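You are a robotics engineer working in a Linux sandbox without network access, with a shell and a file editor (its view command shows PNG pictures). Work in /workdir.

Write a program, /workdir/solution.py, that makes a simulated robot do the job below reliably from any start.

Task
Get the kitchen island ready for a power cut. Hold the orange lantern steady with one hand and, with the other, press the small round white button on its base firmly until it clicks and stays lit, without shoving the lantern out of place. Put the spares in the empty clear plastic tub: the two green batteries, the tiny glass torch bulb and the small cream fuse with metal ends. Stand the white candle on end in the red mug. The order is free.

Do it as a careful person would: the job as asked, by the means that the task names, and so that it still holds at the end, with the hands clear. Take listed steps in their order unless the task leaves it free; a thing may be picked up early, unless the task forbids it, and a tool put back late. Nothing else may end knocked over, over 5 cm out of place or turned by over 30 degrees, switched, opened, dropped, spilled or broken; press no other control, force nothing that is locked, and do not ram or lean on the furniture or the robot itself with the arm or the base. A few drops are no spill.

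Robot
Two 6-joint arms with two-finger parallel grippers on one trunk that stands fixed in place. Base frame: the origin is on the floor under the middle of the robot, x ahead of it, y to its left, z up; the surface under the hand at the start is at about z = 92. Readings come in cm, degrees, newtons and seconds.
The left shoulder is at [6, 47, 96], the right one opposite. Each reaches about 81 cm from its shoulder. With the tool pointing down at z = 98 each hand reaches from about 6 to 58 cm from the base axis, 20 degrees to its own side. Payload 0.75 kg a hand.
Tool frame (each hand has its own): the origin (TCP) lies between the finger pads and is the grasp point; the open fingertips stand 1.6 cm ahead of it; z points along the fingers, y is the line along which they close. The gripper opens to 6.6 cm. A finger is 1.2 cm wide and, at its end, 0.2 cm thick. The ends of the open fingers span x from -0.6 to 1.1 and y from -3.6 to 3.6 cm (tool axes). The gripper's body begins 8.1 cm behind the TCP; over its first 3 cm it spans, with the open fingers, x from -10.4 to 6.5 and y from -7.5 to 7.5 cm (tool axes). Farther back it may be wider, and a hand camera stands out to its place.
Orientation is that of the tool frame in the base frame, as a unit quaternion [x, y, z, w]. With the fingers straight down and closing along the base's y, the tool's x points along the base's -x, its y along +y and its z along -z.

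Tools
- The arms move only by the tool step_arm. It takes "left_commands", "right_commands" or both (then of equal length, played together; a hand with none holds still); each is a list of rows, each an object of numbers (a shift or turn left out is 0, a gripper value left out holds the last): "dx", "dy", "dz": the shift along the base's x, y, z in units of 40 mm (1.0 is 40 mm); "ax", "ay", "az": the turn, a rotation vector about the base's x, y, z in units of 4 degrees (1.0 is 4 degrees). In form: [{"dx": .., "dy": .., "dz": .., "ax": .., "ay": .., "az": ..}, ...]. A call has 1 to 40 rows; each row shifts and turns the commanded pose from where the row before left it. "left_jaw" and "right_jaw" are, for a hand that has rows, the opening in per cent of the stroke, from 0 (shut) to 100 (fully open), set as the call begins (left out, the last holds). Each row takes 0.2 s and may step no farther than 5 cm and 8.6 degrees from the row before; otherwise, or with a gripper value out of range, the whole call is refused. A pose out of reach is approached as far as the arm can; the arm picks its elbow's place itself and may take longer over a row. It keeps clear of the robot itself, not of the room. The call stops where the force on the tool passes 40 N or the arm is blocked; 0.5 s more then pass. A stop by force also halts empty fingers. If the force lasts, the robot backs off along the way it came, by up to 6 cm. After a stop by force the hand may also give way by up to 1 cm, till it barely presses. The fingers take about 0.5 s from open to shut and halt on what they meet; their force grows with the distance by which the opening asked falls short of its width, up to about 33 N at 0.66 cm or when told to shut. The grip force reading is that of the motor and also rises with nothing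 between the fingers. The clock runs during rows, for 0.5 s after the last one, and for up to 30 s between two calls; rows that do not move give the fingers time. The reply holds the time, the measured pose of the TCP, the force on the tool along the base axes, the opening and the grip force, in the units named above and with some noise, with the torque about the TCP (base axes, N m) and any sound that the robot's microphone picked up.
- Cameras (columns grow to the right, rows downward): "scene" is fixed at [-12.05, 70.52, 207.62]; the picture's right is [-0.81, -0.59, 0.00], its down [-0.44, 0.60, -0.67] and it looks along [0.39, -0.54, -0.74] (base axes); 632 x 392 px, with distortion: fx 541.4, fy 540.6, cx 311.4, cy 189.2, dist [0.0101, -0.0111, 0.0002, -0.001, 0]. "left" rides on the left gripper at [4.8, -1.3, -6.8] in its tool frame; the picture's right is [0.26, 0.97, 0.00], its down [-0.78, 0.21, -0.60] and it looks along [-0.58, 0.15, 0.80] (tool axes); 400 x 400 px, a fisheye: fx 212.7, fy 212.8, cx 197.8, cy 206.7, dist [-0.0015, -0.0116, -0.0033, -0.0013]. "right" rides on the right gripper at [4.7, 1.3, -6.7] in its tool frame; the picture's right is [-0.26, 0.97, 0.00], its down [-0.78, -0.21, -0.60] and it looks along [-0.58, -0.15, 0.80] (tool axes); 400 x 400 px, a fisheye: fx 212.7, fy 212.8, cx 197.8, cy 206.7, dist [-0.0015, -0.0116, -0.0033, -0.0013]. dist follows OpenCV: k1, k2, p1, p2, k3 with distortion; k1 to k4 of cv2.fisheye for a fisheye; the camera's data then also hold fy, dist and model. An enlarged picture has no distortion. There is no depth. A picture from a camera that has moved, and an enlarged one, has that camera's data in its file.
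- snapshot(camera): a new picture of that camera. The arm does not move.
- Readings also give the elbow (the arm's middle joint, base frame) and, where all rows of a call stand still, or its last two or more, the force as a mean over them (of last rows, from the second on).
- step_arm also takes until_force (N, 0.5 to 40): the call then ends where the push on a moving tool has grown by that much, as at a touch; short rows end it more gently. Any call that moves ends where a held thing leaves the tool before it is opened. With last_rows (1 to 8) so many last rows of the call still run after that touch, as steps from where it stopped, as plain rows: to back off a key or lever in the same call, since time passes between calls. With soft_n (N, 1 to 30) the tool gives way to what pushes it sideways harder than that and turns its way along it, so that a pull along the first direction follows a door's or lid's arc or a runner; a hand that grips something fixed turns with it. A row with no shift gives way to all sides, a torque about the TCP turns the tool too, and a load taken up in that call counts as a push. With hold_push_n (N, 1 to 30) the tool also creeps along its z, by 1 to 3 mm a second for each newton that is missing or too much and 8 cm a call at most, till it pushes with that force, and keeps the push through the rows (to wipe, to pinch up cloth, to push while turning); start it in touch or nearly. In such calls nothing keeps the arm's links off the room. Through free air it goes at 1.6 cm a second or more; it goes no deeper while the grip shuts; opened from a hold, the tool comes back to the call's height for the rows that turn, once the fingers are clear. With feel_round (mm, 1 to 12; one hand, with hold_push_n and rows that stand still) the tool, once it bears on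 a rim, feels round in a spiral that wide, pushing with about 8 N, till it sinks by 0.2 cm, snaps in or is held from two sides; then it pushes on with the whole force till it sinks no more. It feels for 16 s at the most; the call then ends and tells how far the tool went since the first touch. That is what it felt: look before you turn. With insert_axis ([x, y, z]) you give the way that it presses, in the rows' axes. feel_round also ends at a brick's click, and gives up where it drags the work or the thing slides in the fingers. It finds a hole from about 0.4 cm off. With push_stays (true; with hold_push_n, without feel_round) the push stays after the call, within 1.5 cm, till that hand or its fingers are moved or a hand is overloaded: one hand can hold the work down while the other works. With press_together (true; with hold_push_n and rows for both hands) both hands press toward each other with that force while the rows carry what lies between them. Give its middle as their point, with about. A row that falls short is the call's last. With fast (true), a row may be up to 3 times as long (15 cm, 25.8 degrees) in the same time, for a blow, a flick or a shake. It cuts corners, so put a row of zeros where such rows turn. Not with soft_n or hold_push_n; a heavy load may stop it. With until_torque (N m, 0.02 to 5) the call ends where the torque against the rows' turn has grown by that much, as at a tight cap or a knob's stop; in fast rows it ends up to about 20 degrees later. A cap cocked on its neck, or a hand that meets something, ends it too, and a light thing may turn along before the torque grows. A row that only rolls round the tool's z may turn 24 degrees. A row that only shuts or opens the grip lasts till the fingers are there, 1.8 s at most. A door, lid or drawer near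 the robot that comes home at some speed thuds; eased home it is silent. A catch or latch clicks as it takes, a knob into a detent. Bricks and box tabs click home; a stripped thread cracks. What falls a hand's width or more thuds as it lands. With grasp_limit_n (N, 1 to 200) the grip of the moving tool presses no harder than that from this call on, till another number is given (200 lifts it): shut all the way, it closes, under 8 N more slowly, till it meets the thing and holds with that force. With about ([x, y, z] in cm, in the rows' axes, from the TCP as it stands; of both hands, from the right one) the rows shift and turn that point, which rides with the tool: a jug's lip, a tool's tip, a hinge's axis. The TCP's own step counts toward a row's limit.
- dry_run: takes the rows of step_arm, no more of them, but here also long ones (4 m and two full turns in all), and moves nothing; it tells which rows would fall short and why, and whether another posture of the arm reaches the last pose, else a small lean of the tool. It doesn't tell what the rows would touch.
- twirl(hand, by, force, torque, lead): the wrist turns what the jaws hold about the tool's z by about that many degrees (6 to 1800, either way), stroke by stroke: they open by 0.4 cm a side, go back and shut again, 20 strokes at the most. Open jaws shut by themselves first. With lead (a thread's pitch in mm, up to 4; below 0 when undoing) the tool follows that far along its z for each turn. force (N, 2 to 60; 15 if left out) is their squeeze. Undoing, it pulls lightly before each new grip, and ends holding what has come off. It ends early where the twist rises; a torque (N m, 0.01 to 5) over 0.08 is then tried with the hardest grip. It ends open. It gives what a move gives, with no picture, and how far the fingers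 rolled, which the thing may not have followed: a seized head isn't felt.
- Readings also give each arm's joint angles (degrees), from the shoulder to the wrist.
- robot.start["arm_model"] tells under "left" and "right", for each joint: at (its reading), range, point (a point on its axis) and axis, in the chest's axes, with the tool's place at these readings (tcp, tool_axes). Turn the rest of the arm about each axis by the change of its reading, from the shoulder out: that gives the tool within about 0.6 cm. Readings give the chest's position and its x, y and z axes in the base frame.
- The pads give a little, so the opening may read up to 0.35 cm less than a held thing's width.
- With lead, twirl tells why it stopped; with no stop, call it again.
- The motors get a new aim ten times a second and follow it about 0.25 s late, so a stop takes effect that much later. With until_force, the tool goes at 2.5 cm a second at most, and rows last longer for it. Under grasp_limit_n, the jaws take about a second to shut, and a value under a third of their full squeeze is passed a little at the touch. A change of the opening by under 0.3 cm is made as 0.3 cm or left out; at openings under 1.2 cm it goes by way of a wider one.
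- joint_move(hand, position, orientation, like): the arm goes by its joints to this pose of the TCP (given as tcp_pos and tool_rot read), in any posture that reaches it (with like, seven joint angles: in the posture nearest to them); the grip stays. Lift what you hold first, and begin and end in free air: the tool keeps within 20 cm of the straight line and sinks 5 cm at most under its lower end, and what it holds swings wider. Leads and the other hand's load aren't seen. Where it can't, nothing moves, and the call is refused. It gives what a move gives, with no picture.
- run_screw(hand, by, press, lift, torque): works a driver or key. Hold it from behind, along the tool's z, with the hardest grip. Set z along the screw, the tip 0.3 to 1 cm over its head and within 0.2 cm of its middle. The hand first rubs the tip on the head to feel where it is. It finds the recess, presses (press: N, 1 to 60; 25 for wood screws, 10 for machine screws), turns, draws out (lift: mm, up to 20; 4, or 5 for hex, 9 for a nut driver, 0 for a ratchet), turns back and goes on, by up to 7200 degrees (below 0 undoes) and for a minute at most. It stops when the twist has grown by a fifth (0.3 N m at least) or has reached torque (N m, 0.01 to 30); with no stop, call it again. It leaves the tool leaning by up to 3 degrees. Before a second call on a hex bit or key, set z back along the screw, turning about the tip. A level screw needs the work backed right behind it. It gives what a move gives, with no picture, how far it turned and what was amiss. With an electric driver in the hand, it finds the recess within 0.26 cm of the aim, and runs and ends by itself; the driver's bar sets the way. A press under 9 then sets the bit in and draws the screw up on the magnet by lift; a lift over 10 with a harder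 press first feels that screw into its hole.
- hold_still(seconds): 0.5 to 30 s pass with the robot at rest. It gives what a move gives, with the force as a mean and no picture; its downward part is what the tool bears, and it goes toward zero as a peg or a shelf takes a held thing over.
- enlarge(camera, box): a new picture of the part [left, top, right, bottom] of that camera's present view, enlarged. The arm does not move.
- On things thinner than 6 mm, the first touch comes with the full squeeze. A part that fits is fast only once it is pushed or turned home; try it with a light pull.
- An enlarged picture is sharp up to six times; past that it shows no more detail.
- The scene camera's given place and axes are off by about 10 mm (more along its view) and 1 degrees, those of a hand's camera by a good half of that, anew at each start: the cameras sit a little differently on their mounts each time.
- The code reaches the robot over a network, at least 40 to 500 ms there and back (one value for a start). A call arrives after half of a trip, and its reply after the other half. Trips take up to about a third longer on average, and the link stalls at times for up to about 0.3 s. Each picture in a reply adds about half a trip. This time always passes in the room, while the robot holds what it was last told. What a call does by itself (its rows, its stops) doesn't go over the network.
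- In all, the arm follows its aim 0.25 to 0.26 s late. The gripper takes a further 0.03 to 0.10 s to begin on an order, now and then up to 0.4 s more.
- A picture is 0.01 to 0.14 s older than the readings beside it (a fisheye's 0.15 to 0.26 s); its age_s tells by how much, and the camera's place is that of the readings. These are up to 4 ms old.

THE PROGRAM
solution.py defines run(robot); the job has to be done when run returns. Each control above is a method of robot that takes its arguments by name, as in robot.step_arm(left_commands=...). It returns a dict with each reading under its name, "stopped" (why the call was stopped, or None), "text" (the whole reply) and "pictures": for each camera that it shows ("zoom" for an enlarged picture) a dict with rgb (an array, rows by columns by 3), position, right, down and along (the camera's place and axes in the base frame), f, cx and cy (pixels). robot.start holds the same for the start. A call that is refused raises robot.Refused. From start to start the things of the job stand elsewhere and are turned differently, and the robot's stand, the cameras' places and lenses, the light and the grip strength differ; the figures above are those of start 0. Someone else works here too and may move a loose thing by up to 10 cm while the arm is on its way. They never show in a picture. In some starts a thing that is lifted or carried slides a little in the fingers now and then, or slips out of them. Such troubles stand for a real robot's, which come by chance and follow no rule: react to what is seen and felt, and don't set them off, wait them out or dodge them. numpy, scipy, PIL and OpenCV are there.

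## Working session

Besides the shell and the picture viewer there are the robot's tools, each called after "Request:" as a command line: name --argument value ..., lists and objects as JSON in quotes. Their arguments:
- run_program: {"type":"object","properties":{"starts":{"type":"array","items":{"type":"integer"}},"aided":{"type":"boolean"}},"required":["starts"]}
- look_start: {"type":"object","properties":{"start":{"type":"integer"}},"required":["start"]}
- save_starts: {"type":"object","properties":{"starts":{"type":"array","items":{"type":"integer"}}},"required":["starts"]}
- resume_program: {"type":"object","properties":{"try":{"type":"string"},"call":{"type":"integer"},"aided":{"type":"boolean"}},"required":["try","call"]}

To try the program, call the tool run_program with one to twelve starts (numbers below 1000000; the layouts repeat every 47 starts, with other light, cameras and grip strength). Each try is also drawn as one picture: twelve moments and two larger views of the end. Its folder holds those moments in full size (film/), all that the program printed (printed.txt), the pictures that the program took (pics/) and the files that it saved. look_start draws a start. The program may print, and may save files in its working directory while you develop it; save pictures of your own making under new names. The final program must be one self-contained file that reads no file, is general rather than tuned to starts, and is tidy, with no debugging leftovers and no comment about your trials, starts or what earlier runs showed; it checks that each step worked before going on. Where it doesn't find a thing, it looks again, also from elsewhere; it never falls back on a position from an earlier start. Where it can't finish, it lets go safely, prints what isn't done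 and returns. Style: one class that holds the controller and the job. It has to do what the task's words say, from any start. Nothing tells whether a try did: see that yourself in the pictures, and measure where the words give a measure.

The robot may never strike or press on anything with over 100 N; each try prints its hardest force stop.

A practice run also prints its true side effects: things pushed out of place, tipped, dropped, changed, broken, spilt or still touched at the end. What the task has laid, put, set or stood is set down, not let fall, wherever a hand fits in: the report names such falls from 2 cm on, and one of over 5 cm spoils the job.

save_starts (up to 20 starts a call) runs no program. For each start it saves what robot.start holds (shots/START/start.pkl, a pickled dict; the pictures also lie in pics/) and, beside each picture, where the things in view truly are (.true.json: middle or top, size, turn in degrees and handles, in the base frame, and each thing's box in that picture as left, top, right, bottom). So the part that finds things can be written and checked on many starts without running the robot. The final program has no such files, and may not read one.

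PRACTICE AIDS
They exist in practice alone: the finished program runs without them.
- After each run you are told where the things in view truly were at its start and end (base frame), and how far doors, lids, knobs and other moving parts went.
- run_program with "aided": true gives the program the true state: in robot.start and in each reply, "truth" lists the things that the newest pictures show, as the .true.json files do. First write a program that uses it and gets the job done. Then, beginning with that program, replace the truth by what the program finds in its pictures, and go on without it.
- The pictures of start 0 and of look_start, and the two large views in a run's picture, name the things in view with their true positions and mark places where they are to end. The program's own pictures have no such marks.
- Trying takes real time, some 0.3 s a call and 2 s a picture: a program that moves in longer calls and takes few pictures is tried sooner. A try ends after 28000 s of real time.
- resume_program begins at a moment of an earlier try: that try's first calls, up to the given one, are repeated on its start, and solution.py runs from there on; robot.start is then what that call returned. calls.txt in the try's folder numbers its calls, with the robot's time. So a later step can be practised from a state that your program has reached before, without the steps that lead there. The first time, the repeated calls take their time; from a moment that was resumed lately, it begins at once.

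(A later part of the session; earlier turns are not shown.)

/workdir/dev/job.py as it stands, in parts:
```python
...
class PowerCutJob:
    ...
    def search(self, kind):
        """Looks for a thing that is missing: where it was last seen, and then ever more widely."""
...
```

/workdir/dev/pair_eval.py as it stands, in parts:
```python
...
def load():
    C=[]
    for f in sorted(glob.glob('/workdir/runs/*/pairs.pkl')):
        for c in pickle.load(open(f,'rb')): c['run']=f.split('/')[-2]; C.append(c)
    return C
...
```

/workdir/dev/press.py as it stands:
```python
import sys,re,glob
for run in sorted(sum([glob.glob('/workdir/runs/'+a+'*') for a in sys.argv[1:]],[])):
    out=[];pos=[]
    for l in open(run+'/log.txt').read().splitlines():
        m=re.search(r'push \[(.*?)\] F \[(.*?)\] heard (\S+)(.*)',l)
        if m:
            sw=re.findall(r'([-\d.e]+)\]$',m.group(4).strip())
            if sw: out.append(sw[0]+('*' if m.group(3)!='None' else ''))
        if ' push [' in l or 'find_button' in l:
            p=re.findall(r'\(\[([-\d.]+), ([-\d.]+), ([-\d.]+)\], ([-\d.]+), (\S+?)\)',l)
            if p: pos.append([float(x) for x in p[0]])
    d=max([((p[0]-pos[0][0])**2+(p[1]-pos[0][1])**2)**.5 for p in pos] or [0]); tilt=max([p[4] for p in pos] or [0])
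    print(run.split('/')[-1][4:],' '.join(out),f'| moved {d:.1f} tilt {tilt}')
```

```bash
cd /workdir; cat runs/049_start344/printed.txt | head; for d in runs/049_*; do echo "== $d"; grep -h -i -E "setback|done|trouble" $d/log.txt | cut -c1-200 | uniq -c | head -40; done
```

```text
== runs/049_start328
      1 The job is done.
== runs/049_start331
      1  134    252s SETBACK the battery has slipped out of the left hand
      1 The job is done.
== runs/049_start340
      1   36     67s SETBACK the fuse does not show where it was
      1  182    295s SETBACK something is in the right hand's way
      1 The job is done.
== runs/049_start341
      1  104    195s SETBACK the battery does not come to rest at the right height
      1  164    293s SETBACK no hand can take the candle
      1  173    307s SETBACK no hand can take the candle
      1  188    328s SETBACK no hand can take the candle
      1 The job is done.
== runs/049_start342
      1 The job is done.
== runs/049_start343
      1   97    182s SETBACK the battery has slipped out of the left hand
      1 The job is done.
== runs/049_start344
      1   59    107s SETBACK the bulb does not show where it was
      1  139    234s SETBACK the battery has slipped out of the left hand
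      1  168    286s SETBACK the battery has to be gripped anew
      1  219    364s SETBACK the candle has slipped out of the right hand
      1  275    452s SETBACK the grip on the lantern failed
      1  290    483s SETBACK the grip on the lantern failed
      1  305    513s SETBACK the grip on the lantern failed
      1  323    545s SETBACK the grip on the lantern failed
      1  338    575s SETBACK the grip on the lantern failed
      1  353    605s SETBACK the grip on the lantern failed
      1  368    635s SETBACK the grip on the lantern failed
      1  383    666s SETBACK the grip on the lantern failed
      1  398    696s SETBACK the grip on the lantern failed
      1  413    726s SETBACK the grip on the lantern failed
      1  430    758s SETBACK the grip on the lantern failed
      1  446    789s SETBACK the grip on the lantern failed
      1  461    819s SETBACK the grip on the lantern failed
      1  476    848s SETBACK the grip on the lantern failed
      1  491    879s SETBACK the grip on the lantern failed
      1  506    909s SETBACK the grip on the lantern failed
      1  521    938s SETBACK the grip on the lantern failed
      1  536    967s SETBACK the grip on the lantern failed
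      1  551    996s SETBACK the grip on the lantern failed
      1  566   1025s SETBACK the grip on the lantern failed
      1 Not done: light the lantern.
== runs/049_start345
      1   58    107s SETBACK the bulb does not show where it was
      1  154    268s SETBACK the candle does not show where it was
      1 The job is done.
== runs/049_start346
      1   34     75s SETBACK the fuse does not show where it was
      1 The job is done.
== runs/049_start347
      1 The job is done.
== runs/049_start348
      1 The job is done.
== runs/049_start349
      1   89    181s SETBACK the battery does not show where it was
      1 The job is done.
```

```bash
cd /workdir; cat dev/trace_job.py; python3 dev/press.py 049
```

```text
"""Development only: a job that logs what it does, beside the truth where there is one."""
import sys,time,pickle; sys.path.insert(0,'/workdir/dev')
import job
from job import *
import harness, aid
def name(x):
    if isinstance(x,SimpleNamespace): return getattr(x,'kind',None) or getattr(x,'name','*')
    return x if isinstance(x,(str,int,float)) else '.'
def brief(t): return f'{t.kind}({t.centre[0]:.1f},{t.centre[1]:.1f},{t.centre[2]-TOP:.1f},{t.yaw:.0f})'
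class Traced(PowerCutJob):
    depth=0; truth=[]; raw=[]
    def say(s,*a): print(f'{len(s.robot.log)-1:4d} {s.robot.t:6.0f}s'+' '*s.depth,*a)
    def call(s,control,**k):
        if s.robot.t>1500: raise harness.End('time cap')
        r=super().call(control,**k)
        if r.get('truth') and r.get('pictures'): s.raw=r['truth']; s.truth=aid.from_truth(r['truth'])
        return r
    def force(s,arm): return np.array(s.reply.get(arm.name+'_mean force',s.reply[arm.name+'_ft_force']))
    def true(s,thing):
        T=[t for t in s.truth if t.kind==thing.kind.split()[-1]]
        if not T: return '-'
        t=min(T,key=lambda t:length(t.centre-thing.centre)); d=thing.centre-t.centre
        return f'err({d[0]:.1f},{d[1]:.1f},{wrap(thing.yaw-t.yaw):.0f}) z{t.z-TOP:.1f} t{t.tilt}'
    def confirm(s,thing,views,**k):
        b=brief(thing)
        try: super().confirm(thing,views,**k)
        finally: s.say('confirm',b,'->',brief(thing),f'{s.score:.2f}','reg' if getattr(views[0],'points',None) is not None else 'UNREG',s.true(thing))
    def take_stock(s,views):
        super().take_stock(views); s.truth=aid.from_truth(s.robot.start.get('truth',[]))
        s.say('stock',len(views),'views; edge',s.edge,'scene',s.scene_error)
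        for t in s.things: s.say('  ',brief(t),f'{t.score:.2f}',s.true(t))
        for v in views: v.cues={}
        pickle.dump(dict(views=views,edge=s.edge,things=s.things),open('survey.pkl','wb'))
    def set_jaw(s,arm,opening,*a):
        w=super().set_jaw(arm,opening,*a); p,R=s.pose(arm); s.say('jaw',arm.name,opening,'->',w,'F',s.reply[arm.name+'_finger_force'],'tip',p+R@TIP-TOP*UP,'z',R[:,2],'q',s.joints(arm).round(0)); return w
    def detect(s,kind,*a,**k):
        t=super().detect(kind,*a,**k)
        if s.depth>2 or s.robot.t>70: s.say('detect',kind,t and (brief(t),round(t.score,2),s.true(t)))
        return t
    def plan_place(s,arm,thing,grasp,target,**k):
        p=super().plan_place(arm,thing,grasp,target,**k)
        s.say('plan',arm.name,len(grasp.cost),'grasps ->',name(target),p and f'{p.cost:.1f} at {p.origin-TOP*UP} z {p.tool[:,2]} roll {p.grasp.tool[2,1]:.2f}'); return p
    def lower(s,arm,tcp,*a,**k):
        h=super().lower(arm,tcp,*a,**k); s.say('lowered',s.pose(arm)[0]-tcp,'width',s.width(arm)); return h
def wrapped(m):
    f=getattr(Traced,m)
    def g(s,*a,**k):
        s.say(m,*[name(x) for x in a]); s.depth+=1
        try: return f(s,*a,**k)
        finally: s.depth-=1
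    setattr(Traced,m,g)
for m in 'deliver pick put take take_handle release find_wick check_delivery unload recover stroke light_lantern restore_lantern press hold'.split():
    if hasattr(Traced,m): wrapped(m)
_settle=job.settle
def settle(*a,**k):
    t=_settle(*a,**k)
    if sys._getframe(1).f_code.co_name=='confirm': Traced.score=t.score
    return t
job.settle=settle
_w=job.wick_contrast
def wick(*a): c=_w(*a); print('      wick',round(float(c),3)); return c
job.wick_contrast=wick
def after(m,text):
    f=getattr(Traced,m)
    def g(s,*a,**k):
        r=f(s,*a,**k); t=text(s,r,*a)
        if t: s.say(m,t)
        return r
    setattr(Traced,m,g)
def lantern_truth(s):
    if 'truth' not in s.robot.start: return ''
    s.call('snapshot',camera='scene')
    return str([(t['centre'],t.get('yaw'),t.get('tilt')) for t in s.raw if 'wind-up' in t['name']]+[t['now'] for t in s.raw if 'switch' in t['name']])
after('pressing_pose',lambda s,r,L:brief(L)+' -> '+brief(r))
after('plan_press',lambda s,r,L,*a:None if a else r and f'{r.presser.name} {r.cost:.1f} push {heading(L.yaw+90)@r.tool} q {r.posture.round(0)} hold z {r.grasp.tool[:,2]} q {r.grasp.way[0].round(0)}' or 'none')
after('plan_stroke',lambda s,r,arm,L,sh,*a:not a and r and f'{arm.name} {r.last}/{len(sh.yaws)-1} lift {sh.lift} cost {r.cost:.1f} y_z {r.grasp.tool[2,1]:.2f}')
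after('find_button',lambda s,r,arm,L,tool:f'{(r[0]+touch_points(tool,r[1])-on(L,BUTTON))@about(2,L.yaw)} '+lantern_truth(s))
after('let_go_of_handle',lambda s,r,arm:lantern_truth(s))
after('bear',lambda s,r,arm,f,q:f'{f} moved {s.pose(arm)[0]-s.pose(arm,q)[0]} F {s.force(arm)} '+lantern_truth(s))
_pb=Traced.push_button
def push_button(s,arm,tcp,inward):
    R=about(2,bearing(inward)-90)
    def shift_aim(a,aim):
        r=PowerCutJob.shift_aim(s,a,aim); s.say('  push',(s.pose(a)[0]-tcp)@R,'F',(s.force(a)@R).round(0),'heard',r.get('heard'),lantern_truth(s) if s.clicked or r.get('heard') else ''); return r
    s.shift_aim=shift_aim
    try: _pb(s,arm,tcp,inward)
    finally: del s.shift_aim
Traced.push_button=push_button
_sl=Traced.let_go_of_handle
def let_go_of_handle(s,arm): s.say('before set down',lantern_truth(s),s.width(arm)); _sl(s,arm)
Traced.let_go_of_handle=let_go_of_handle
after('see_lantern',lambda s,r:brief(r)+f' {r.score:.2f} '+s.true(r))
after('take_handle',lambda s,r,*a:'seen '+brief(r)+f' {r.score:.2f} '+lantern_truth(s))
def report(s,trouble):
    import traceback
    s.say('SETBACK',trouble)
    if not isinstance(trouble,(Setback,s.robot.Refused)): traceback.print_exc(file=sys.stdout)
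Traced.report=report
after('shows_inside',lambda s,r,t,c,v:f'{brief(t)} {r} '+s.true(t))
after('route',lambda s,r,arm,*a:'NONE' if r is None else len(r)>2 and f'{len(r)} legs')
_cs=job.candle_shift
def candle_shift(*a): c=_cs(*a); print('      candle shift',c.round(1)); return c
job.candle_shift=candle_shift
start328 0.17* 0.27 0.4 0.4 0.4 | moved 0.1 tilt 0.0
start331 0.17* 0.3 0.4 0.4 | moved 0.2 tilt 0.0
start340 0.21* 0.32 0.4 0.4 0.4 0.3 | moved 0.0 tilt 0.0
start341 0.17* 0.4 0.4 0.4 | moved 0.4 tilt 0.0
start342 0.17* 0.34 0.4 0.4 0.35 | moved 0.1 tilt 0.0
start343 0.32* 0.4 0.4 0.4 0.35 | moved 0.4 tilt 0.0
start344  | moved 0.0 tilt 0
start345 0.22* 0.39 0.4 0.4 | moved 0.2 tilt 0.0
start346 0.28* 0.4 0.4 0.4 0.4 0.4 | moved 0.1 tilt 0.0
start347 0.23* 0.33 0.4 0.4 0.4 0.19 | moved 0.0 tilt 0.0
start348 0.22* 0.32 0.4 0.39 | moved 0.1 tilt 0.0
start349 0.2* 0.35 0.34 0.37 | moved 0.3 tilt 0.0
```

View /workdir/runs/049_start344/film.png

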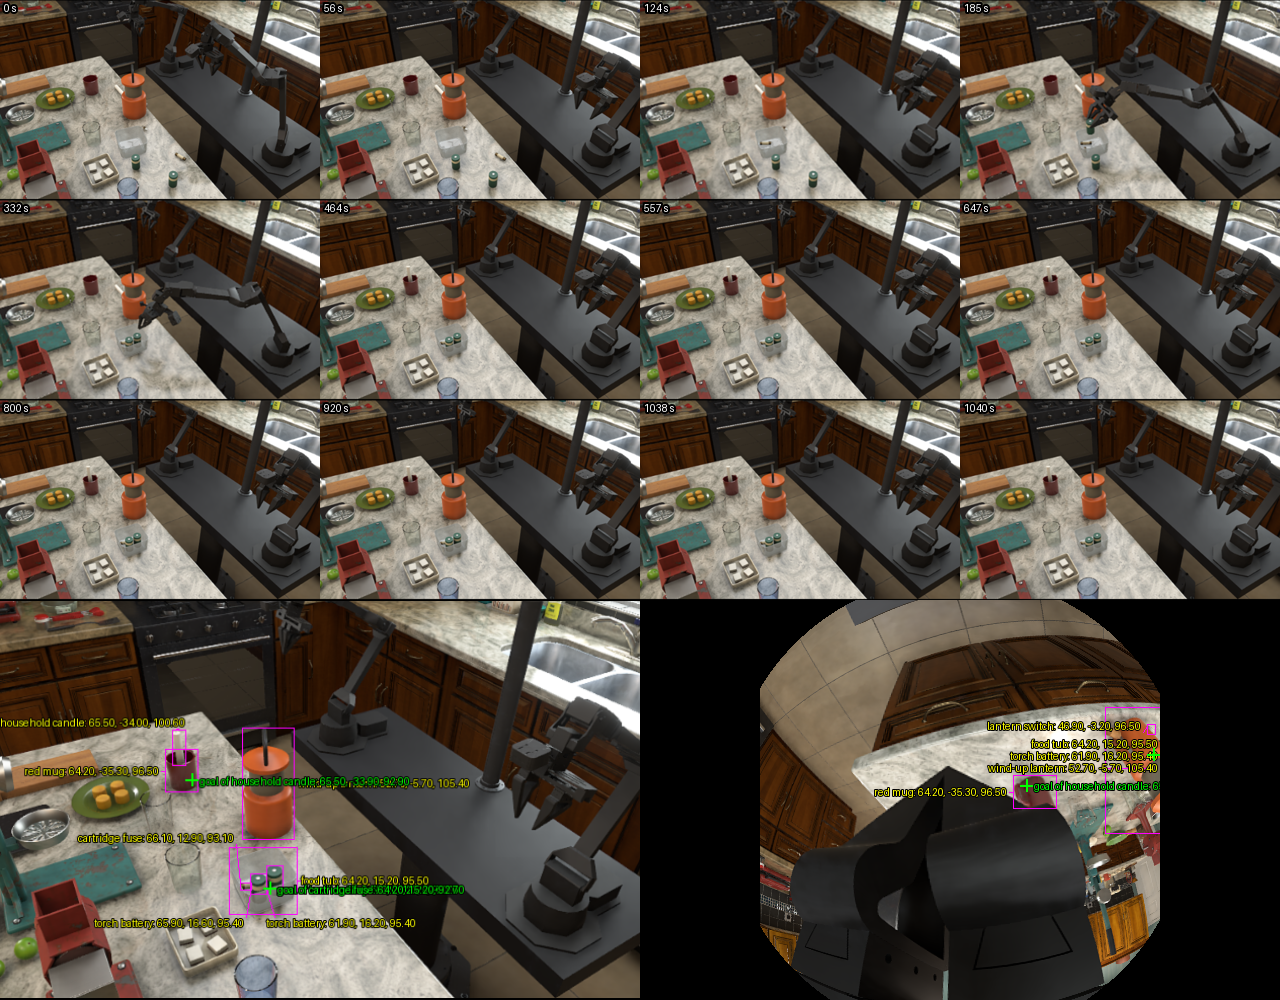

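```bash
cd /workdir; awk '$1>=255 && $1<=325' runs/049_start344/log.txt | cut -c1-260; grep -h "jaw" runs/049_start344/log.txt | grep " 0 -> " | cut -c1-200
```

```text
 255    414s    jaw right 6.6 -> 6.55 F 0.1 tip [ 66.07 -34.78  13.93] z [ 0.74 -0.67  0.09] q [  31.   40.   72. -101.   77.  114.]
 258    418s  check_delivery mug
 258    418s   route 3 legs
 262    430s   confirm mug(65.4,-34.4,0.0,-133) -> mug(65.3,-34.2,0.0,-134) 0.70 reg err(-0.2,-0.3,-1) z4.5 t0
 262    430s   detect standing candle ('standing candle(65.3,-34.1,0.0,-180)', 0.62, 'err(-0.2,-0.1,-122) z8.6 t90')
 262    430s   shows_inside standing candle(65.3,-34.1,0.0,-180) True err(-0.2,-0.1,-122) z8.6 t90
 262    430s recover
 264    432s light_lantern
 265    432s  detect lantern ('lantern(52.4,-5.7,0.0,-131)', 0.52, 'err(-0.3,-0.0,-17) z13.4 t0')
 265    432s  see_lantern lantern(52.4,-5.8,0.0,-62) 0.47 err(-0.3,-0.1,52) z13.4 t0
 265    432s  plan_press right 3.4 push [0.39 0.25 0.89] q [  58.    9.  120. -100.   35. -110.] hold z [0.88 0.47 0.11] q [ -54.   24.   79.  134.   28. -135.]
 265    432s  pressing_pose lantern(52.4,-5.8,0.0,-62) -> lantern(52.4,-5.8,0.0,-62)
 266    432s  detect lantern ('lantern(52.5,-5.7,0.0,-96)', 0.51, 'err(-0.2,-0.0,18) z13.4 t0')
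 266    432s  see_lantern lantern(52.5,-5.8,0.0,-52) 0.49 err(-0.2,-0.1,62) z13.4 t0
 266    432s  plan_press right 3.6 push [ 0.05 -0.49  0.87] q [  54.    7.  122. -109.   28.    1.] hold z [0.95 0.3  0.09] q [-55.  24.  80. 132.  28.  46.]
 267    438s  jaw right 0 -> 0.0 F 15.8 tip [ 26.68 -47.19  26.52] z [ 0.33  0.01 -0.94] q [ -0. -35.  95.   0. 101.  -0.]
 267    438s  take_handle left lantern *
 268    439s   jaw left 3.8 -> 3.78 F 0.1 tip [26.61 47.21 27.4 ] z [ 0.34 -0.   -0.94] q [  1. -35.  93.  -1. 102.   1.]
 270    446s   detect lantern ('lantern(52.5,-5.7,0.0,-115)', 0.54, 'err(-0.2,0.0,-1) z13.4 t0')
 270    446s   see_lantern lantern(52.5,-5.7,0.0,-49) 0.52 err(-0.2,0.0,65) z13.4 t0
 274    451s   jaw left 0 -> 0.0 F 16.4 tip [50.58 -3.21 23.89] z [ 0.86 -0.51  0.09] q [-57.  25.  79. 125.  32.  53.]
 275    452s   jaw left 3.8 -> 3.81 F 0.1 tip [50.62 -3.19 23.87] z [ 0.86 -0.5   0.09] q [-57.  25.  79. 124.  32.  53.]
 275    452s SETBACK the grip on the lantern failed
 275    452s recover
 280    464s light_lantern
 281    464s  detect lantern ('lantern(52.5,-5.7,0.0,-95)', 0.52, 'err(-0.2,-0.0,19) z13.4 t0')
 281    464s  see_lantern lantern(52.5,-5.7,0.0,-50) 0.49 err(-0.2,-0.0,64) z13.4 t0
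 281    464s  plan_press right 3.6 push [0.48 0.17 0.86] q [  52.    7.  123. -112.   28. -105.] hold z [0.93 0.35 0.12] q [ -57.   26.   77.  125.   35. -127.]
 281    464s  pressing_pose lantern(52.5,-5.7,0.0,-50) -> lantern(52.5,-5.7,0.0,-50)
 282    464s  detect lantern ('lantern(52.4,-5.7,0.0,-132)', 0.52, 'err(-0.3,-0.0,-18) z13.4 t0')
 282    464s  see_lantern lantern(52.4,-5.8,0.0,-52) 0.47 err(-0.3,-0.1,62) z13.4 t0
 282    464s  plan_press right 3.5 push [0.45 0.19 0.87] q [  53.    7.  123. -111.   28. -104.] hold z [0.95 0.27 0.14] q [ -54.   24.   81.  142.   29. -143.]
 283    470s  jaw right 0 -> 0.0 F 16.7 tip [ 26.55 -47.18  26.54] z [ 0.33  0.01 -0.94] q [ -0. -35.  95.   0. 100.  -0.]
 283    470s  take_handle left lantern *
 285    476s   detect lantern ('lantern(52.4,-5.7,0.0,-132)', 0.54, 'err(-0.3,0.0,-18) z13.4 t0')
 285    476s   see_lantern lantern(52.4,-5.7,0.0,-49) 0.51 err(-0.3,0.0,65) z13.4 t0
 289    482s   jaw left 0 -> 0.0 F 16.5 tip [51.26 -2.67 24.18] z [ 0.84 -0.53  0.13] q [ -55.   24.   80.  133.   32. -135.]
 290    483s   jaw left 3.8 -> 3.81 F 0.0 tip [51.2  -2.72 24.33] z [ 0.84 -0.53  0.14] q [ -55.   24.   80.  134.   32. -136.]
 290    483s SETBACK the grip on the lantern failed
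 290    483s recover
 295    494s light_lantern
 296    494s  detect lantern ('lantern(52.4,-5.7,0.0,-131)', 0.51, 'err(-0.3,-0.0,-17) z13.4 t0')
 296    494s  see_lantern lantern(52.4,-5.7,0.0,-48) 0.48 err(-0.3,-0.0,66) z13.4 t0
 296    494s  plan_press right 3.6 push [0.01 0.52 0.86] q [ 32.   7. 123. 111.  25.  -2.] hold z [0.95 0.26 0.19] q [ -56.   26.   80.  138.   36. -139.]
 296    494s  pressing_pose lantern(52.4,-5.7,0.0,-48) -> lantern(52.4,-5.7,0.0,-48)
 297    494s  detect lantern ('lantern(52.4,-5.7,0.0,-132)', 0.51, 'err(-0.3,-0.0,-18) z13.4 t0')
 297    494s  see_lantern lantern(52.5,-5.7,0.0,-51) 0.48 err(-0.2,-0.0,63) z13.4 t0
 297    494s  plan_press right 3.6 push [0.48 0.18 0.86] q [  53.    7.  123. -109.   28. -108.] hold z [ 0.98 -0.16  0.14] q [ -44.   24.   81. -146.   28.  147.]
 298    500s  jaw right 0 -> 0.0 F 15.9 tip [ 26.5  -47.21  26.6 ] z [ 0.34  0.01 -0.94] q [ -0. -35.  95.   0. 100.  -0.]
 298    500s  take_handle left lantern *
 300    506s   detect lantern ('lantern(52.5,-5.7,0.0,-132)', 0.54, 'err(-0.2,0.0,-18) z13.4 t0')
 300    506s   see_lantern lantern(52.5,-5.7,0.0,-49) 0.50 err(-0.2,-0.0,65) z13.4 t0
 304    512s   jaw left 0 -> 0.0 F 16.4 tip [50.58 -3.74 24.41] z [ 0.52 -0.84  0.14] q [ -45.   24.   81. -149.   26.  150.]
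 305    513s   jaw left 3.8 -> 3.81 F 0.1 tip [50.67 -3.68 24.59] z [ 0.53 -0.84  0.14] q [ -45.   24.   81. -150.   26.  151.]
 305    513s SETBACK the grip on the lantern failed
 305    513s recover
 310    524s light_lantern
 311    524s  detect lantern ('lantern(52.4,-5.7,0.0,-134)', 0.53, 'err(-0.3,-0.0,-20) z13.4 t0')
 311    524s  see_lantern lantern(52.4,-5.7,0.0,-49) 0.51 err(-0.3,0.0,65) z13.4 t0
 311    524s  plan_press right 3.7 push [0.56 0.12 0.82] q [  54.    8.  121. -100.   32. -115.] hold z [0.96 0.24 0.12] q [ -55.   24.   80.  136.   29. -138.]
 311    524s  pressing_pose lantern(52.4,-5.7,0.0,-49) -> lantern(52.4,-5.7,0.0,-49)
 312    524s  detect lantern ('lantern(52.4,-5.8,0.0,-94)', 0.51, 'err(-0.3,-0.1,20) z13.4 t0')
 312    524s  see_lantern lantern(52.4,-5.7,0.0,-49) 0.48 err(-0.3,-0.0,65) z13.4 t0
 312    524s  plan_press right 3.6 push [0.53 0.12 0.84] q [  53.    8.  122. -106.   30. -108.] hold z [0.95 0.25 0.2 ] q [ -55.   26.   81.  143.   35. -144.]
 313    530s  jaw right 0 -> 0.0 F 16.7 tip [ 26.45 -47.2   26.62] z [ 0.34  0.01 -0.94] q [ -0. -35.  95.   0. 100.  -0.]
 313    530s  take_handle left lantern *
 315    536s   detect lantern ('lantern(52.4,-5.7,0.0,-135)', 0.52, 'err(-0.3,0.0,-21) z13.4 t0')
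 315    536s   see_lantern lantern(52.5,-5.7,0.0,-53) 0.49 err(-0.2,0.0,61) z13.4 t0
 322    544s   jaw left 0 -> 0.0 F 16.1 tip [51.57 -3.06 24.32] z [ 0.78 -0.6   0.19] q [ -53.   25.   81.  150.   31. -151.]
 323    545s   jaw left 3.8 -> 3.81 F 0.0 tip [51.54 -3.09 24.36] z [ 0.78 -0.6   0.19] q [ -52.   25.   81.  151.   32. -152.]
 323    545s SETBACK the grip on the lantern failed
 323    545s recover
  35     68s    jaw left 0 -> 1.29 F 21.5 tip [48.96 31.01  0.43] z [ 0.16 -0.55 -0.82] q [ -6.  14. 102. -39.  56.  84.]
  75    138s    jaw left 0 -> 1.12 F 7.9 tip [53.6   8.5   0.28] z [ 0.1  -0.42 -0.9 ] q [ -33.   41.   56.  -19.   65. -117.]
 102    177s    jaw left 0 -> 3.28 F 20.7 tip [59.42 41.81  4.05] z [ 0.5   0.59 -0.63] q [-23.  25.  85.  55.  64. -96.]
 135    228s    jaw left 0 -> 3.28 F 21.3 tip [67.97 25.91  4.13] z [ 0.46 -0.49 -0.74] q [-12.  38.  58. -30.  50.  47.]
 154    264s    jaw left 0 -> 3.28 F 20.7 tip [57.23 29.22  0.75] z [ 0.42  0.36 -0.83] q [-32.  31.  74.  35.  68.  75.]
 178    303s    jaw left 0 -> 3.28 F 21.3 tip [53.67 44.79  3.91] z [ 0.5   0.35 -0.79] q [-14.   9. 104.  38.  48. -70.]
 215    357s    jaw right 0 -> 1.99 F 20.7 tip [ 51.58 -28.86   0.01] z [ 0.01 -0.   -1.  ] q [ 22.  28.  74.  -1.  77. 110.]
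 238    390s    jaw right 0 -> 1.99 F 20.8 tip [ 51.9  -30.81   0.08] z [ 0.   -0.08 -1.  ] q [ 21.  29.  73.  -5.  80. 110.]
 267    438s  jaw right 0 -> 0.0 F 15.8 tip [ 26.68 -47.19  26.52] z [ 0.33  0.01 -0.94] q [ -0. -35.  95.   0. 101.  -0.]
 274    451s   jaw left 0 -> 0.0 F 16.4 tip [50.58 -3.21 23.89] z [ 0.86 -0.51  0.09] q [-57.  25.  79. 125.  32.  53.]
 283    470s  jaw right 0 -> 0.0 F 16.7 tip [ 26.55 -47.18  26.54] z [ 0.33  0.01 -0.94] q [ -0. -35.  95.   0. 100.  -0.]
 289    482s   jaw left 0 -> 0.0 F 16.5 tip [51.26 -2.67 24.18] z [ 0.84 -0.53  0.13] q [ -55.   24.   80.  133.   32. -135.]
 298    500s  jaw right 0 -> 0.0 F 15.9 tip [ 26.5  -47.21  26.6 ] z [ 0.34  0.01 -0.94] q [ -0. -35.  95.   0. 100.  -0.]
 304    512s   jaw left 0 -> 0.0 F 16.4 tip [50.58 -3.74 24.41] z [ 0.52 -0.84  0.14] q [ -45.   24.   81. -149.   26.  150.]
 313    530s  jaw right 0 -> 0.0 F 16.7 tip [ 26.45 -47.2   26.62] z [ 0.34  0.01 -0.94] q [ -0. -35.  95.   0. 100.  -0.]
 322    544s   jaw left 0 -> 0.0 F 16.1 tip [51.57 -3.06 24.32] z [ 0.78 -0.6   0.19] q [ -53.   25.   81.  150.   31. -151.]
 331    563s  jaw right 0 -> 0.0 F 17.1 tip [ 26.43 -47.2   26.64] z [ 0.34  0.01 -0.94] q [ -0. -35.  95.   0. 100.  -0.]
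 337    574s   jaw left 0 -> 0.0 F 16.9 tip [51.47 -2.6  23.83] z [ 0.87 -0.47  0.17] q [ -56.   26.   79.  131.   37. -132.]
 346    592s  jaw right 0 -> 0.0 F 16.8 tip [ 26.42 -47.2   26.65] z [ 0.34  0.01 -0.94] q [ -0. -35.  95.   0. 100.  -0.]
 352    604s   jaw left 0 -> 0.0 F 16.5 tip [51.06 -2.37 23.77] z [ 0.79 -0.6   0.15] q [ -53.   23.   84.  147.   30. -149.]
 361    622s  jaw right 0 -> 0.0 F 16.4 tip [ 26.42 -47.2   26.65] z [ 0.34  0.01 -0.94] q [ -0. -35.  95.   0. 100.  -0.]
 367    634s   jaw left 0 -> 0.0 F 16.2 tip [50.16 -3.62 24.49] z [ 0.48 -0.86  0.18] q [ -44.   24.   82. -148.   32.  148.]
 376    653s  jaw right 0 -> 0.0 F 16.6 tip [ 26.42 -47.2   26.65] z [ 0.34  0.01 -0.94] q [ -0. -35.  95.   0. 100.  -0.]
 382    665s   jaw left 0 -> 0.0 F 16.6 tip [50.78 -3.89 24.85] z [ 0.49 -0.85  0.2 ] q [ -44.   25.   80. -148.   31.  149.]
 391    683s  jaw right 0 -> 0.0 F 17.0 tip [ 26.41 -47.2   26.65] z [ 0.34  0.01 -0.94] q [ -0. -35.  95.   0. 100.  -0.]
 397    694s   jaw left 0 -> 0.0 F 16.3 tip [51.61 -2.2  23.85] z [ 0.88 -0.46  0.15] q [ -56.   26.   79.  128.   37. -129.]
 406    712s  jaw right 0 -> 0.0 F 16.6 tip [ 26.41 -47.2   26.65] z [ 0.34  0.01 -0.94] q [ -0. -35.  95.   0. 100.  -0.]
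 412    725s   jaw left 0 -> 0.0 F 16.4 tip [51.45 -2.01 23.6 ] z [ 0.81 -0.58  0.12] q [ -53.   23.   83.  142.   29. -144.]
 423    746s  jaw right 0 -> 0.0 F 16.2 tip [ 26.41 -47.2   26.65] z [ 0.34  0.01 -0.94] q [ -0. -35.  95.   0. 100.  -0.]
 429    757s   jaw left 0 -> 0.0 F 16.2 tip [51.3  -2.95 24.5 ] z [ 0.85 -0.49  0.19] q [ -56.   26.   78.  134.   37. -135.]
 438    775s  jaw right 0 -> 0.0 F 16.7 tip [ 26.41 -47.2   26.65] z [ 0.34  0.01 -0.94] q [ -0. -35.  95.   0. 100.  -0.]
 445    788s   jaw left 0 -> 0.0 F 16.9 tip [51.16 -2.76 23.8 ] z [ 0.75 -0.64  0.13] q [ -51.   23.   83.  155.   27. -156.]
 454    806s  jaw right 0 -> 0.0 F 16.9 tip [ 26.41 -47.2   26.65] z [ 0.34  0.01 -0.94] q [ -0. -35.  95.   0. 100.  -0.]
 460    817s   jaw left 0 -> 0.0 F 16.2 tip [51.2  -3.11 24.68] z [ 0.83 -0.52  0.18] q [ -55.   26.   79.  136.   35. -137.]
 469    835s  jaw right 0 -> 0.0 F 16.6 tip [ 26.41 -47.2   26.65] z [ 0.34  0.01 -0.94] q [ -0. -35.  95.   0. 100.  -0.]
 475    847s   jaw left 0 -> 0.0 F 16.6 tip [50.26 -3.39 23.91] z [ 0.48 -0.86  0.19] q [ -43.   25.   83. -148.   34.  -31.]
 484    866s  jaw right 0 -> 0.0 F 16.6 tip [ 26.41 -47.2   26.65] z [ 0.34  0.01 -0.94] q [ -0. -35.  95.   0. 100.  -0.]
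 490    878s   jaw left 0 -> 0.0 F 16.6 tip [50.52 -3.61 24.21] z [ 0.48 -0.86  0.18] q [ -43.   25.   81. -147.   32.  148.]
 499    896s  jaw right 0 -> 0.0 F 16.2 tip [ 26.41 -47.2   26.65] z [ 0.34  0.01 -0.94] q [ -0. -35.  95.   0. 100.  -0.]
 505    908s   jaw left 0 -> 0.0 F 16.4 tip [51.32 -2.55 23.86] z [ 0.84 -0.52  0.17] q [ -55.   25.   81.  137.   35. -138.]
 514    925s  jaw right 0 -> 0.0 F 16.7 tip [ 26.41 -47.2   26.65] z [ 0.34  0.01 -0.94] q [ -0. -35.  95.   0. 100.  -0.]
 520    936s   jaw left 0 -> 0.0 F 16.4 tip [50.98 -2.8  24.28] z [ 0.87 -0.47  0.16] q [ -57.   26.   78.  129.   37. -130.]
 529    954s  jaw right 0 -> 0.0 F 16.2 tip [ 26.41 -47.2   26.65] z [ 0.34  0.01 -0.94] q [ -0. -35.  95.   0. 100.  -0.]
 535    966s   jaw left 0 -> 0.0 F 16.3 tip [51.16 -3.03 24.33] z [ 0.83 -0.53  0.18] q [ -55.   25.   80.  138.   34. -139.]
 544    984s  jaw right 0 -> 0.0 F 15.9 tip [ 26.41 -47.2   26.65] z [ 0.34  0.01 -0.94] q [ -0. -35.  95.   0. 100.  -0.]
 550    995s   jaw left 0 -> 0.0 F 16.3 tip [51.15 -2.12 23.71] z [ 0.9  -0.43  0.09] q [ -57.   25.   78.  118.   37. -121.]
 559   1013s  jaw right 0 -> 0.0 F 16.8 tip [ 26.41 -47.2   26.65] z [ 0.34  0.01 -0.94] q [ -0. -35.  95.   0. 100.  -0.]
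 565   1024s   jaw left 0 -> 0.0 F 16.7 tip [51.09 -3.35 23.85] z [ 0.87 -0.49  0.07] q [ -57.   26.   76.  118.   32. -120.]
```

```bash
cd /workdir; python3 - <<'E'
import glob,re,numpy as np,collections
W=collections.defaultdict(list)
for f in sorted(glob.glob('runs/0[34]*/log.txt')):
    last=None
    for l in open(f):
        m=re.search(r'\s(take|take_handle) (left|right) ((?:lying )?\w+)',l)
        if m: last=m[3]
        m=re.search(r'jaw (left|right) 0 -> ([\d.]+) F ([\d.]+)',l)
        if m and last: W[last].append((float(m[2]),f.split('/')[1])); last=None
for k,v in W.items():
    print(k,len(v),sorted(collections.Counter(round(x[0],1) for x in v).items()))
print([x for x in W['lantern'] if not 0.75<x[0]<1.25])
E
```

```text
fuse 45 [(1.3, 45)]
bulb 44 [(0.9, 8), (1.0, 4), (1.1, 32)]
battery 135 [(0.0, 1), (2.9, 2), (3.0, 2), (3.1, 1), (3.2, 64), (3.3, 65)]
candle 79 [(1.9, 36), (2.0, 43)]
lantern 153 [(0.0, 21), (0.6, 1), (0.7, 13), (0.8, 8), (0.9, 14), (1.0, 96)]
lying battery 47 [(3.2, 39), (3.3, 8)]
[(0.73, '030_start220'), (0.71, '030_start239'), (0.71, '030_start239'), (0.7, '030_start243'), (0.7, '030_start244'), (0.7, '032_start38'), (0.67, '032_start40'), (0.75, '041_start320'), (0.73, '041_start320'), (0.7, '041_start321'), (0.68, '041_start327'), (0.72, '041_start328'), (0.0, '043_start105'), (0.74, '049_start343'), (0.0, '049_start344'), (0.0, '049_start344'), (0.0, '049_start344'), (0.0, '049_start344'), (0.0, '049_start344'), (0.0, '049_start344'), (0.0, '049_start344'), (0.0, '049_start344'), (0.0, '049_start344'), (0.0, '049_start344'), (0.0, '049_start344'), (0.0, '049_start344'), (0.0, '049_start344'), (0.0, '049_start344'), (0.0, '049_start344'), (0.0, '049_start344'), (0.0, '049_start344'), (0.0, '049_start344'), (0.0, '049_start344'), (0.0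, '049_start344'), (0.62, '049_start346'), (0.69, '049_start346')]
```

```bash
cd /workdir; grep -n "lantern" runs/049_start344/log.txt | head -12 | cut -c1-200; sed -n 262,278p runs/049_start344/calls.txt | cut -c1-160; ls runs/049_start344/pics | wc -l; cat dev/pp.py; python3 - <<'E'
import glob,re,numpy as np
rows=[]
for f in sorted(glob.glob('/workdir/runs/0[2-4]*/log.txt')):
    for l in open(f):
        m=re.search(r'see_lantern lantern\((.*?)\) ([\d.]+) err\((.*?)\)',l)
        if m:
            e=[float(x) for x in m[3].split(',')]; rows.append((abs(e[2]),f.split('/')[-2],m[1],m[2]))
a=np.array([r[0] for r in rows]); print(len(a),np.percentile(a,[50,80,90,95]))
import collections
w=collections.defaultdict(list)
for r in rows:
    if r[0]>9: w[r[1]].append((int(r[0]),r[2].split(',')[-1],r[3]))
for k,v in w.items(): print(k,int(k.split('start')[1])%47,len(v),v[:5])
E
```

```text
2:  26     43s    lantern(52.4,-5.8,0.0,-61) 0.49 err(-0.3,-0.1,53) z13.4 t0
209: 264    432s light_lantern
210: 265    432s  detect lantern ('lantern(52.4,-5.7,0.0,-131)', 0.52, 'err(-0.3,-0.0,-17) z13.4 t0')
211: 265    432s  see_lantern lantern(52.4,-5.8,0.0,-62) 0.47 err(-0.3,-0.1,52) z13.4 t0
213: 265    432s  pressing_pose lantern(52.4,-5.8,0.0,-62) -> lantern(52.4,-5.8,0.0,-62)
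214: 266    432s  detect lantern ('lantern(52.5,-5.7,0.0,-96)', 0.51, 'err(-0.2,-0.0,18) z13.4 t0')
215: 266    432s  see_lantern lantern(52.5,-5.8,0.0,-52) 0.49 err(-0.2,-0.1,62) z13.4 t0
218: 267    438s  take_handle left lantern *
220: 270    446s   detect lantern ('lantern(52.5,-5.7,0.0,-115)', 0.54, 'err(-0.2,0.0,-1) z13.4 t0')
221: 270    446s   see_lantern lantern(52.5,-5.7,0.0,-49) 0.52 err(-0.2,0.0,65) z13.4 t0
224: 275    452s SETBACK the grip on the lantern failed
226: 280    464s light_lantern
262 429.6 s enlarge
263 431.5 s hold_still
264 431.6 s snapshot
265 431.8 s enlarge
266 434.3 s enlarge
267 438.1 s step_arm
268 439.3 s step_arm
269 446.1 s step_arm
270 446.1 s enlarge
271 446.6 s snapshot
272 448.4 s step_arm
273 449.8 s step_arm
274 451.1 s step_arm
275 452.5 s step_arm
276 454.1 s hold_still
277 455.7 s step_arm
278 457.3 s step_arm
366
import sys,glob,numpy as np,cv2
ims=[]
for a in sys.argv[1:]:
    if '_' in a: run=a; continue
    f=glob.glob(f'/workdir/runs/{run}/pics/{int(a):03d}_*.png')[0]; p=cv2.imread(f); s=400/max(p.shape[:2]); p=cv2.resize(p,None,fx=s,fy=s,interpolation=cv2.INTER_AREA)
    q=np.zeros((400,400,3),np.uint8); q[:p.shape[0],:p.shape[1]]=p[:400,:400]; ims.append(cv2.putText(q,run[-2:]+':'+a,(2,16),0,0.6,(0,255,0),2))
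c=min(4,len(ims))
while len(ims)%c: ims.append(np.zeros((400,400,3),np.uint8))
cv2.imwrite('/tmp/a.png',np.vstack([np.hstack(ims[i:i+c]) for i in range(0,len(ims),c)]))
993 [ 1.  2.  5. 63.]
041_start328 46 20 [(179, '139', '0.55'), (179, '139', '0.55'), (178, '138', '0.55'), (14, '-112', '0.53'), (11, '-115', '0.50')]
043_start105 11 6 [(101, '-175', '0.05'), (101, '-175', '0.05'), (101, '-175', '0.05'), (101, '-175', '0.05'), (101, '-175', '0.05')]
049_start344 15 61 [(52, '-62', '0.47'), (62, '-52', '0.49'), (65, '-49', '0.52'), (64, '-50', '0.49'), (62, '-52', '0.47')]
```

```bash
cd /workdir; ls runs/049_start344/pics | grep -E "^(26[3-9]|27[0-2])_"; python3 - <<'E'
import cv2,glob,numpy as np
fs=[f for f in sorted(glob.glob('/workdir/runs/049_start344/pics/*.png')) if f.split('/')[-1][:3] in('265','270','271')]
print(fs)
ims=[cv2.imread(f) for f in fs]
if ims:
    h=560; ims=[cv2.resize(i,None,fx=h/i.shape[0],fy=h/i.shape[0]) for i in ims]
    cv2.imwrite('/tmp/a.png',np.hstack(ims))
E
cat dev/harness.py | head -70; cat dev/lant.py | head -50
```

```text
263_zoom.json
263_zoom.png
265_right.json
265_right.png
266_zoom.json
266_zoom.png
268_right.json
268_right.png
270_right.json
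270_right.png
['/workdir/runs/049_start344/pics/265_right.png', '/workdir/runs/049_start344/pics/270_right.png']
"""Development only: records every call, and replays records."""
import pickle, sys, time, traceback, contextlib, numpy as np
np.set_printoptions(suppress=True,linewidth=200,precision=2)
class Recorder:
    def __init__(s,robot): s._r=robot; s.start=robot.start; s.Refused=robot.Refused; s.log=[('start',{},robot.start)]; s.t=0
    def __getattr__(s,name):
        if name[0]=='_': raise AttributeError(name)
        def call(**k):
            try: r=getattr(s._r,name)(**k)
            except s.Refused as e: s.log.append((name,k,{'refused':str(e)})); print('   REFUSED',name,e); raise
            s.log.append((name,k,r)); s.t=r.get('time',s.t)
            if r.get('stopped'): print('   STOPPED',len(s.log)-1,r['stopped'])
            for a in r:
                if 'sound' in a or 'hear' in a: print('   SOUND',len(s.log)-1,a,r[a])
            return r
        return call
class End(BaseException): pass
class Replay:
    class Refused(Exception): pass
    def __init__(s,run,stop=None): s.log=pickle.load(open(run+'/log.pkl','rb')); s.start=s.log[0][2]; s.n=0; s.stop=stop or len(s.log)
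    def __getattr__(s,name):
        if name[0]=='_': raise AttributeError(name)
        def call(**k):
            s.n+=1
            if s.n>=min(s.stop,len(s.log)): raise End('end')
            n,kk,r=s.log[s.n]
            if n!=name: raise End(f'diverged at {s.n}: {name} vs {n}')
            if 'refused' in r: raise s.Refused(r['refused'])
            return r
        return call
def main(robot,body):
    rec=Recorder(robot); t0=time.time()
    with open('log.txt','w',buffering=1) as f, contextlib.redirect_stdout(f):
        try: body(rec)
        except End as e: print('ABORTED',e); err='aborted'
        except Exception: traceback.print_exc(file=f); err=traceback.format_exc()[-300:]
        else: err=''
        print('real time',round(time.time()-t0),'cpu',round(time.process_time()))
    pickle.dump(rec.log,open('log.pkl','wb'))
    if err: print(err)
import sys; sys.path.insert(0,'/workdir/dev')
from ba0 import *
out=[]
for run in ('runs/007_start25','runs/007_start1'):
    log=pickle.load(open(run+'/log.pkl','rb')); zs=np.load(run+'/z.npy')[:6]
    c=posed([r['pictures']['zoom'] for n,k,r in log if n=='enlarge'][8],zs)
    t=[t for t in log[0][2]['truth'] if t['name']=='wind-up lantern'][0]; C=np.array(t['centre']); C[2]=92
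    s=2.5; u,v=project(c,C+[0,0,13]); im=cv2.warpAffine(c['rgb'],np.array([[s,0,400-s*u],[0,s,450-s*v]]),(800,900),flags=cv2.INTER_CUBIC)
    def draw(P,col):
        for a,b in project(c,P): cv2.circle(im,(int(400+s*(a-u)),int(450+s*(b-v))),1,col,-1)
    a=np.linspace(0,2*np.pi,60); ring=lambda r,z:C+np.c_[r*np.cos(a),r*np.sin(a),z+0*a]
    for r,z in((6,0.3),(6,10),(4.3,12),(4.3,19),(5.4,20.5)): draw(ring(r,z),(0,255,255))
    R=Rz(t['yaw']); draw(C+np.array([[x,0,26.2] for x in np.arange(-4,4.1,1)]+[[x,0,z] for x in(-4,4) for z in range(21,26)]+[[np.cos(b),-6.6,4.5+np.sin(b)] for b in a[::4]]+[[x,0,7.8] for x in(6,7,8)]+[[x,0,2.6] for x in(8,9,10,11,12)])@R.T,(0,255,0))
    out.append(im)
cv2.imwrite('dev/m.png',np.hstack(out)[...,::-1])
```

```bash
cd /workdir; python3 - <<'E'
import pickle,cv2,numpy as np
log=pickle.load(open('/workdir/runs/049_start344/log.pkl','rb'))
ims=[]
for i in (270,271):
    for k,p in log[i][2]['pictures'].items():
        im=p['rgb'][...,::-1]; h=620; ims.append(cv2.resize(im,None,fx=h/im.shape[0],fy=h/im.shape[0],interpolation=cv2.INTER_CUBIC)); print(i,k,im.shape)
cv2.imwrite('/tmp/a.png',np.hstack(ims))
E
```

```text
270 zoom (389, 632, 3)
271 left (400, 400, 3)
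```

View /tmp/a.png

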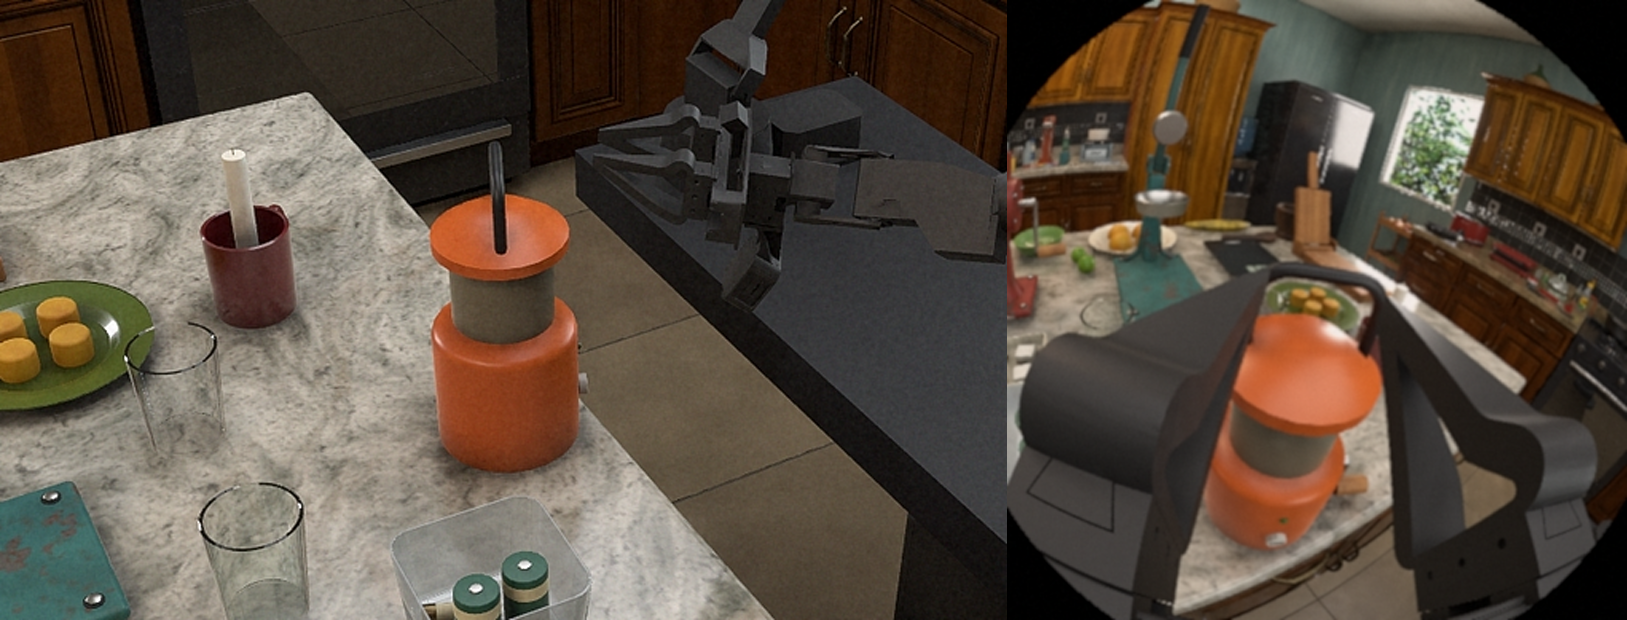

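```bash
cd /workdir; cat dev/exp_latch.py; cat dev/litshow.py; cat dev/glow.py | head -30; ls runs/044_start328 runs/044_start328/pics | head -60
```

```text
"""Practice only: after the click on a lantern that has some charge, eases off at once and watches the globe."""
import sys; sys.path.insert(0,'/workdir/dev')
from job import *
HOLD=0
def run(robot):
    cen=np.array([53.9,-11.1,105.5]); t=[robot.start['time']]
    def watch(tag):
        r=robot.snapshot(camera='scene'); v=make_view(r['pictures']['scene']); d=unit((v.position-cen)*[1,1,0])
        p=project(v,np.array([cen+4*d+[0,0,z] for z in np.arange(-2,4,.5)]))
        print(tag,t[0],'glow',sample(v.rgb,p).min(1).max().round(),[x['now'] for x in r['truth'] if x['name']=='lantern switch'])
    def go(d,n=1):
        r=robot.step_arm(left_commands=[dict(dx=0.83*d/4/n,dy=-0.56*d/4/n)]*n); t[0]=r['time']; print(' heard',r.get('heard'))
    watch('clicked'); go(0.5); watch('home')
    for k in range(HOLD): t[0]=robot.hold_still(seconds=3)['time']; watch('held')
    go(-4,2); watch('off')
    for k in range(10): t[0]=robot.hold_still(seconds=0.5+0.3*k)['time']; watch('later')
    go(4,8); watch('again'); go(0.5); watch('again'); go(0.5); watch('again'); go(-5,2); watch('off')
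    for k in range(3): t[0]=robot.hold_still(seconds=1)['time']; watch('later')
import sys,pickle,glob; sys.path.insert(0,'/workdir/dev')
from job import *
rows=[]
for run in sys.argv[1:]:
    log=pickle.load(open(f'/workdir/runs/{run}/log.pkl','rb'))
    c=[i for i,(m,k,r) in enumerate(log) if 'click' in str(r.get('heard'))][0]
    idx=[i for i,(m,k,r) in enumerate(log) if m=='snapshot' and 'scene' in r.get('pictures',{})]
    pick=[i for i in idx if i<c][-1:]+[i for i in idx if i>c][:8]+idx[-1:]
    tiles=[]
    for i in pick:
        r=log[i][2]; v=make_view(r['pictures']['scene']); T=r['truth']
        L=[t for t in T if 'wind-up' in t['name']]; S=[t for t in T if 'switch' in t['name']]
        if L: cen=np.array(L[0]['centre'])
        x,y=project(v,cen).astype(int); im=cv2.copyMakeBorder(v.rgb,60,60,60,60,0)[y+5:y+115,x+20:x+100][...,::-1]
        im=cv2.resize(im,None,fx=2,fy=2,interpolation=cv2.INTER_CUBIC); cv2.putText(im,f"{i} sw {S[0]['now'] if S else '?'}",(2,14),0,0.5,(0,255,0),1); tiles.append(im)
    while len(tiles)<10: tiles.append(tiles[0]*0)
    rows.append(np.hstack(tiles))
cv2.imwrite('/tmp/a.png',np.vstack(rows))
import sys,pickle,glob,os; sys.path.insert(0,'/workdir/dev')
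from job import *
for f in sorted(glob.glob('/workdir/runs/*/log.pkl')):
    try: log=pickle.load(open(f,'rb'))
    except Exception as e: continue
    cl=[i for i,(m,k,r) in enumerate(log) if 'click' in str(r.get('heard') or r.get('text',''))[-200:]]
    if not cl: continue
    out=[]; t=0; crank=0; cen=None
    for i,(m,k,r) in enumerate(log):
        t=r.get('time',t)
        if i in cl: out.append(f'CLICK@{t:.0f}')
        for x in r.get('truth',[]):
            if x['name']=='lantern crank' and r.get('pictures'): crank=max(crank,abs(x['now']))
            if 'wind-up' in x['name'] and r.get('pictures'): cen=np.array(x['centre'])
        if i>cl[0] and m=='snapshot' and 'scene' in r.get('pictures',{}) and cen is not None:
            v=make_view(r['pictures']['scene']); d=unit((v.position-cen)*[1,1,0])
            p=project(v,np.array([cen+4*d+[0,0,z] for z in (-1,0,1)])); out.append(f'{sample(v.rgb,p).min(1).max():.0f}')
    print(f.split('/')[-2],'crank',crank,' '.join(out[:14]),flush=True)
runs/044_start328:
calls.txt
film
film.png
pics
printed.txt
solution.py

runs/044_start328/pics:
660_scene.json
660_scene.png
662_scene.json
662_scene.png
664_scene.json
664_scene.png
666_scene.json
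666_scene.png
668_scene.json
668_scene.png
670_scene.json
670_scene.png
672_scene.json
672_scene.png
674_scene.json
674_scene.png
676_scene.json
676_scene.png
678_scene.json
678_scene.png
680_scene.json
680_scene.png
682_scene.json
682_scene.png
684_scene.json
684_scene.png
686_scene.json
686_scene.png
688_scene.json
688_scene.png
690_scene.json
690_scene.png
692_scene.json
692_scene.png
694_scene.json
694_scene.png
696_scene.json
696_scene.png
698_scene.json
698_scene.png
```

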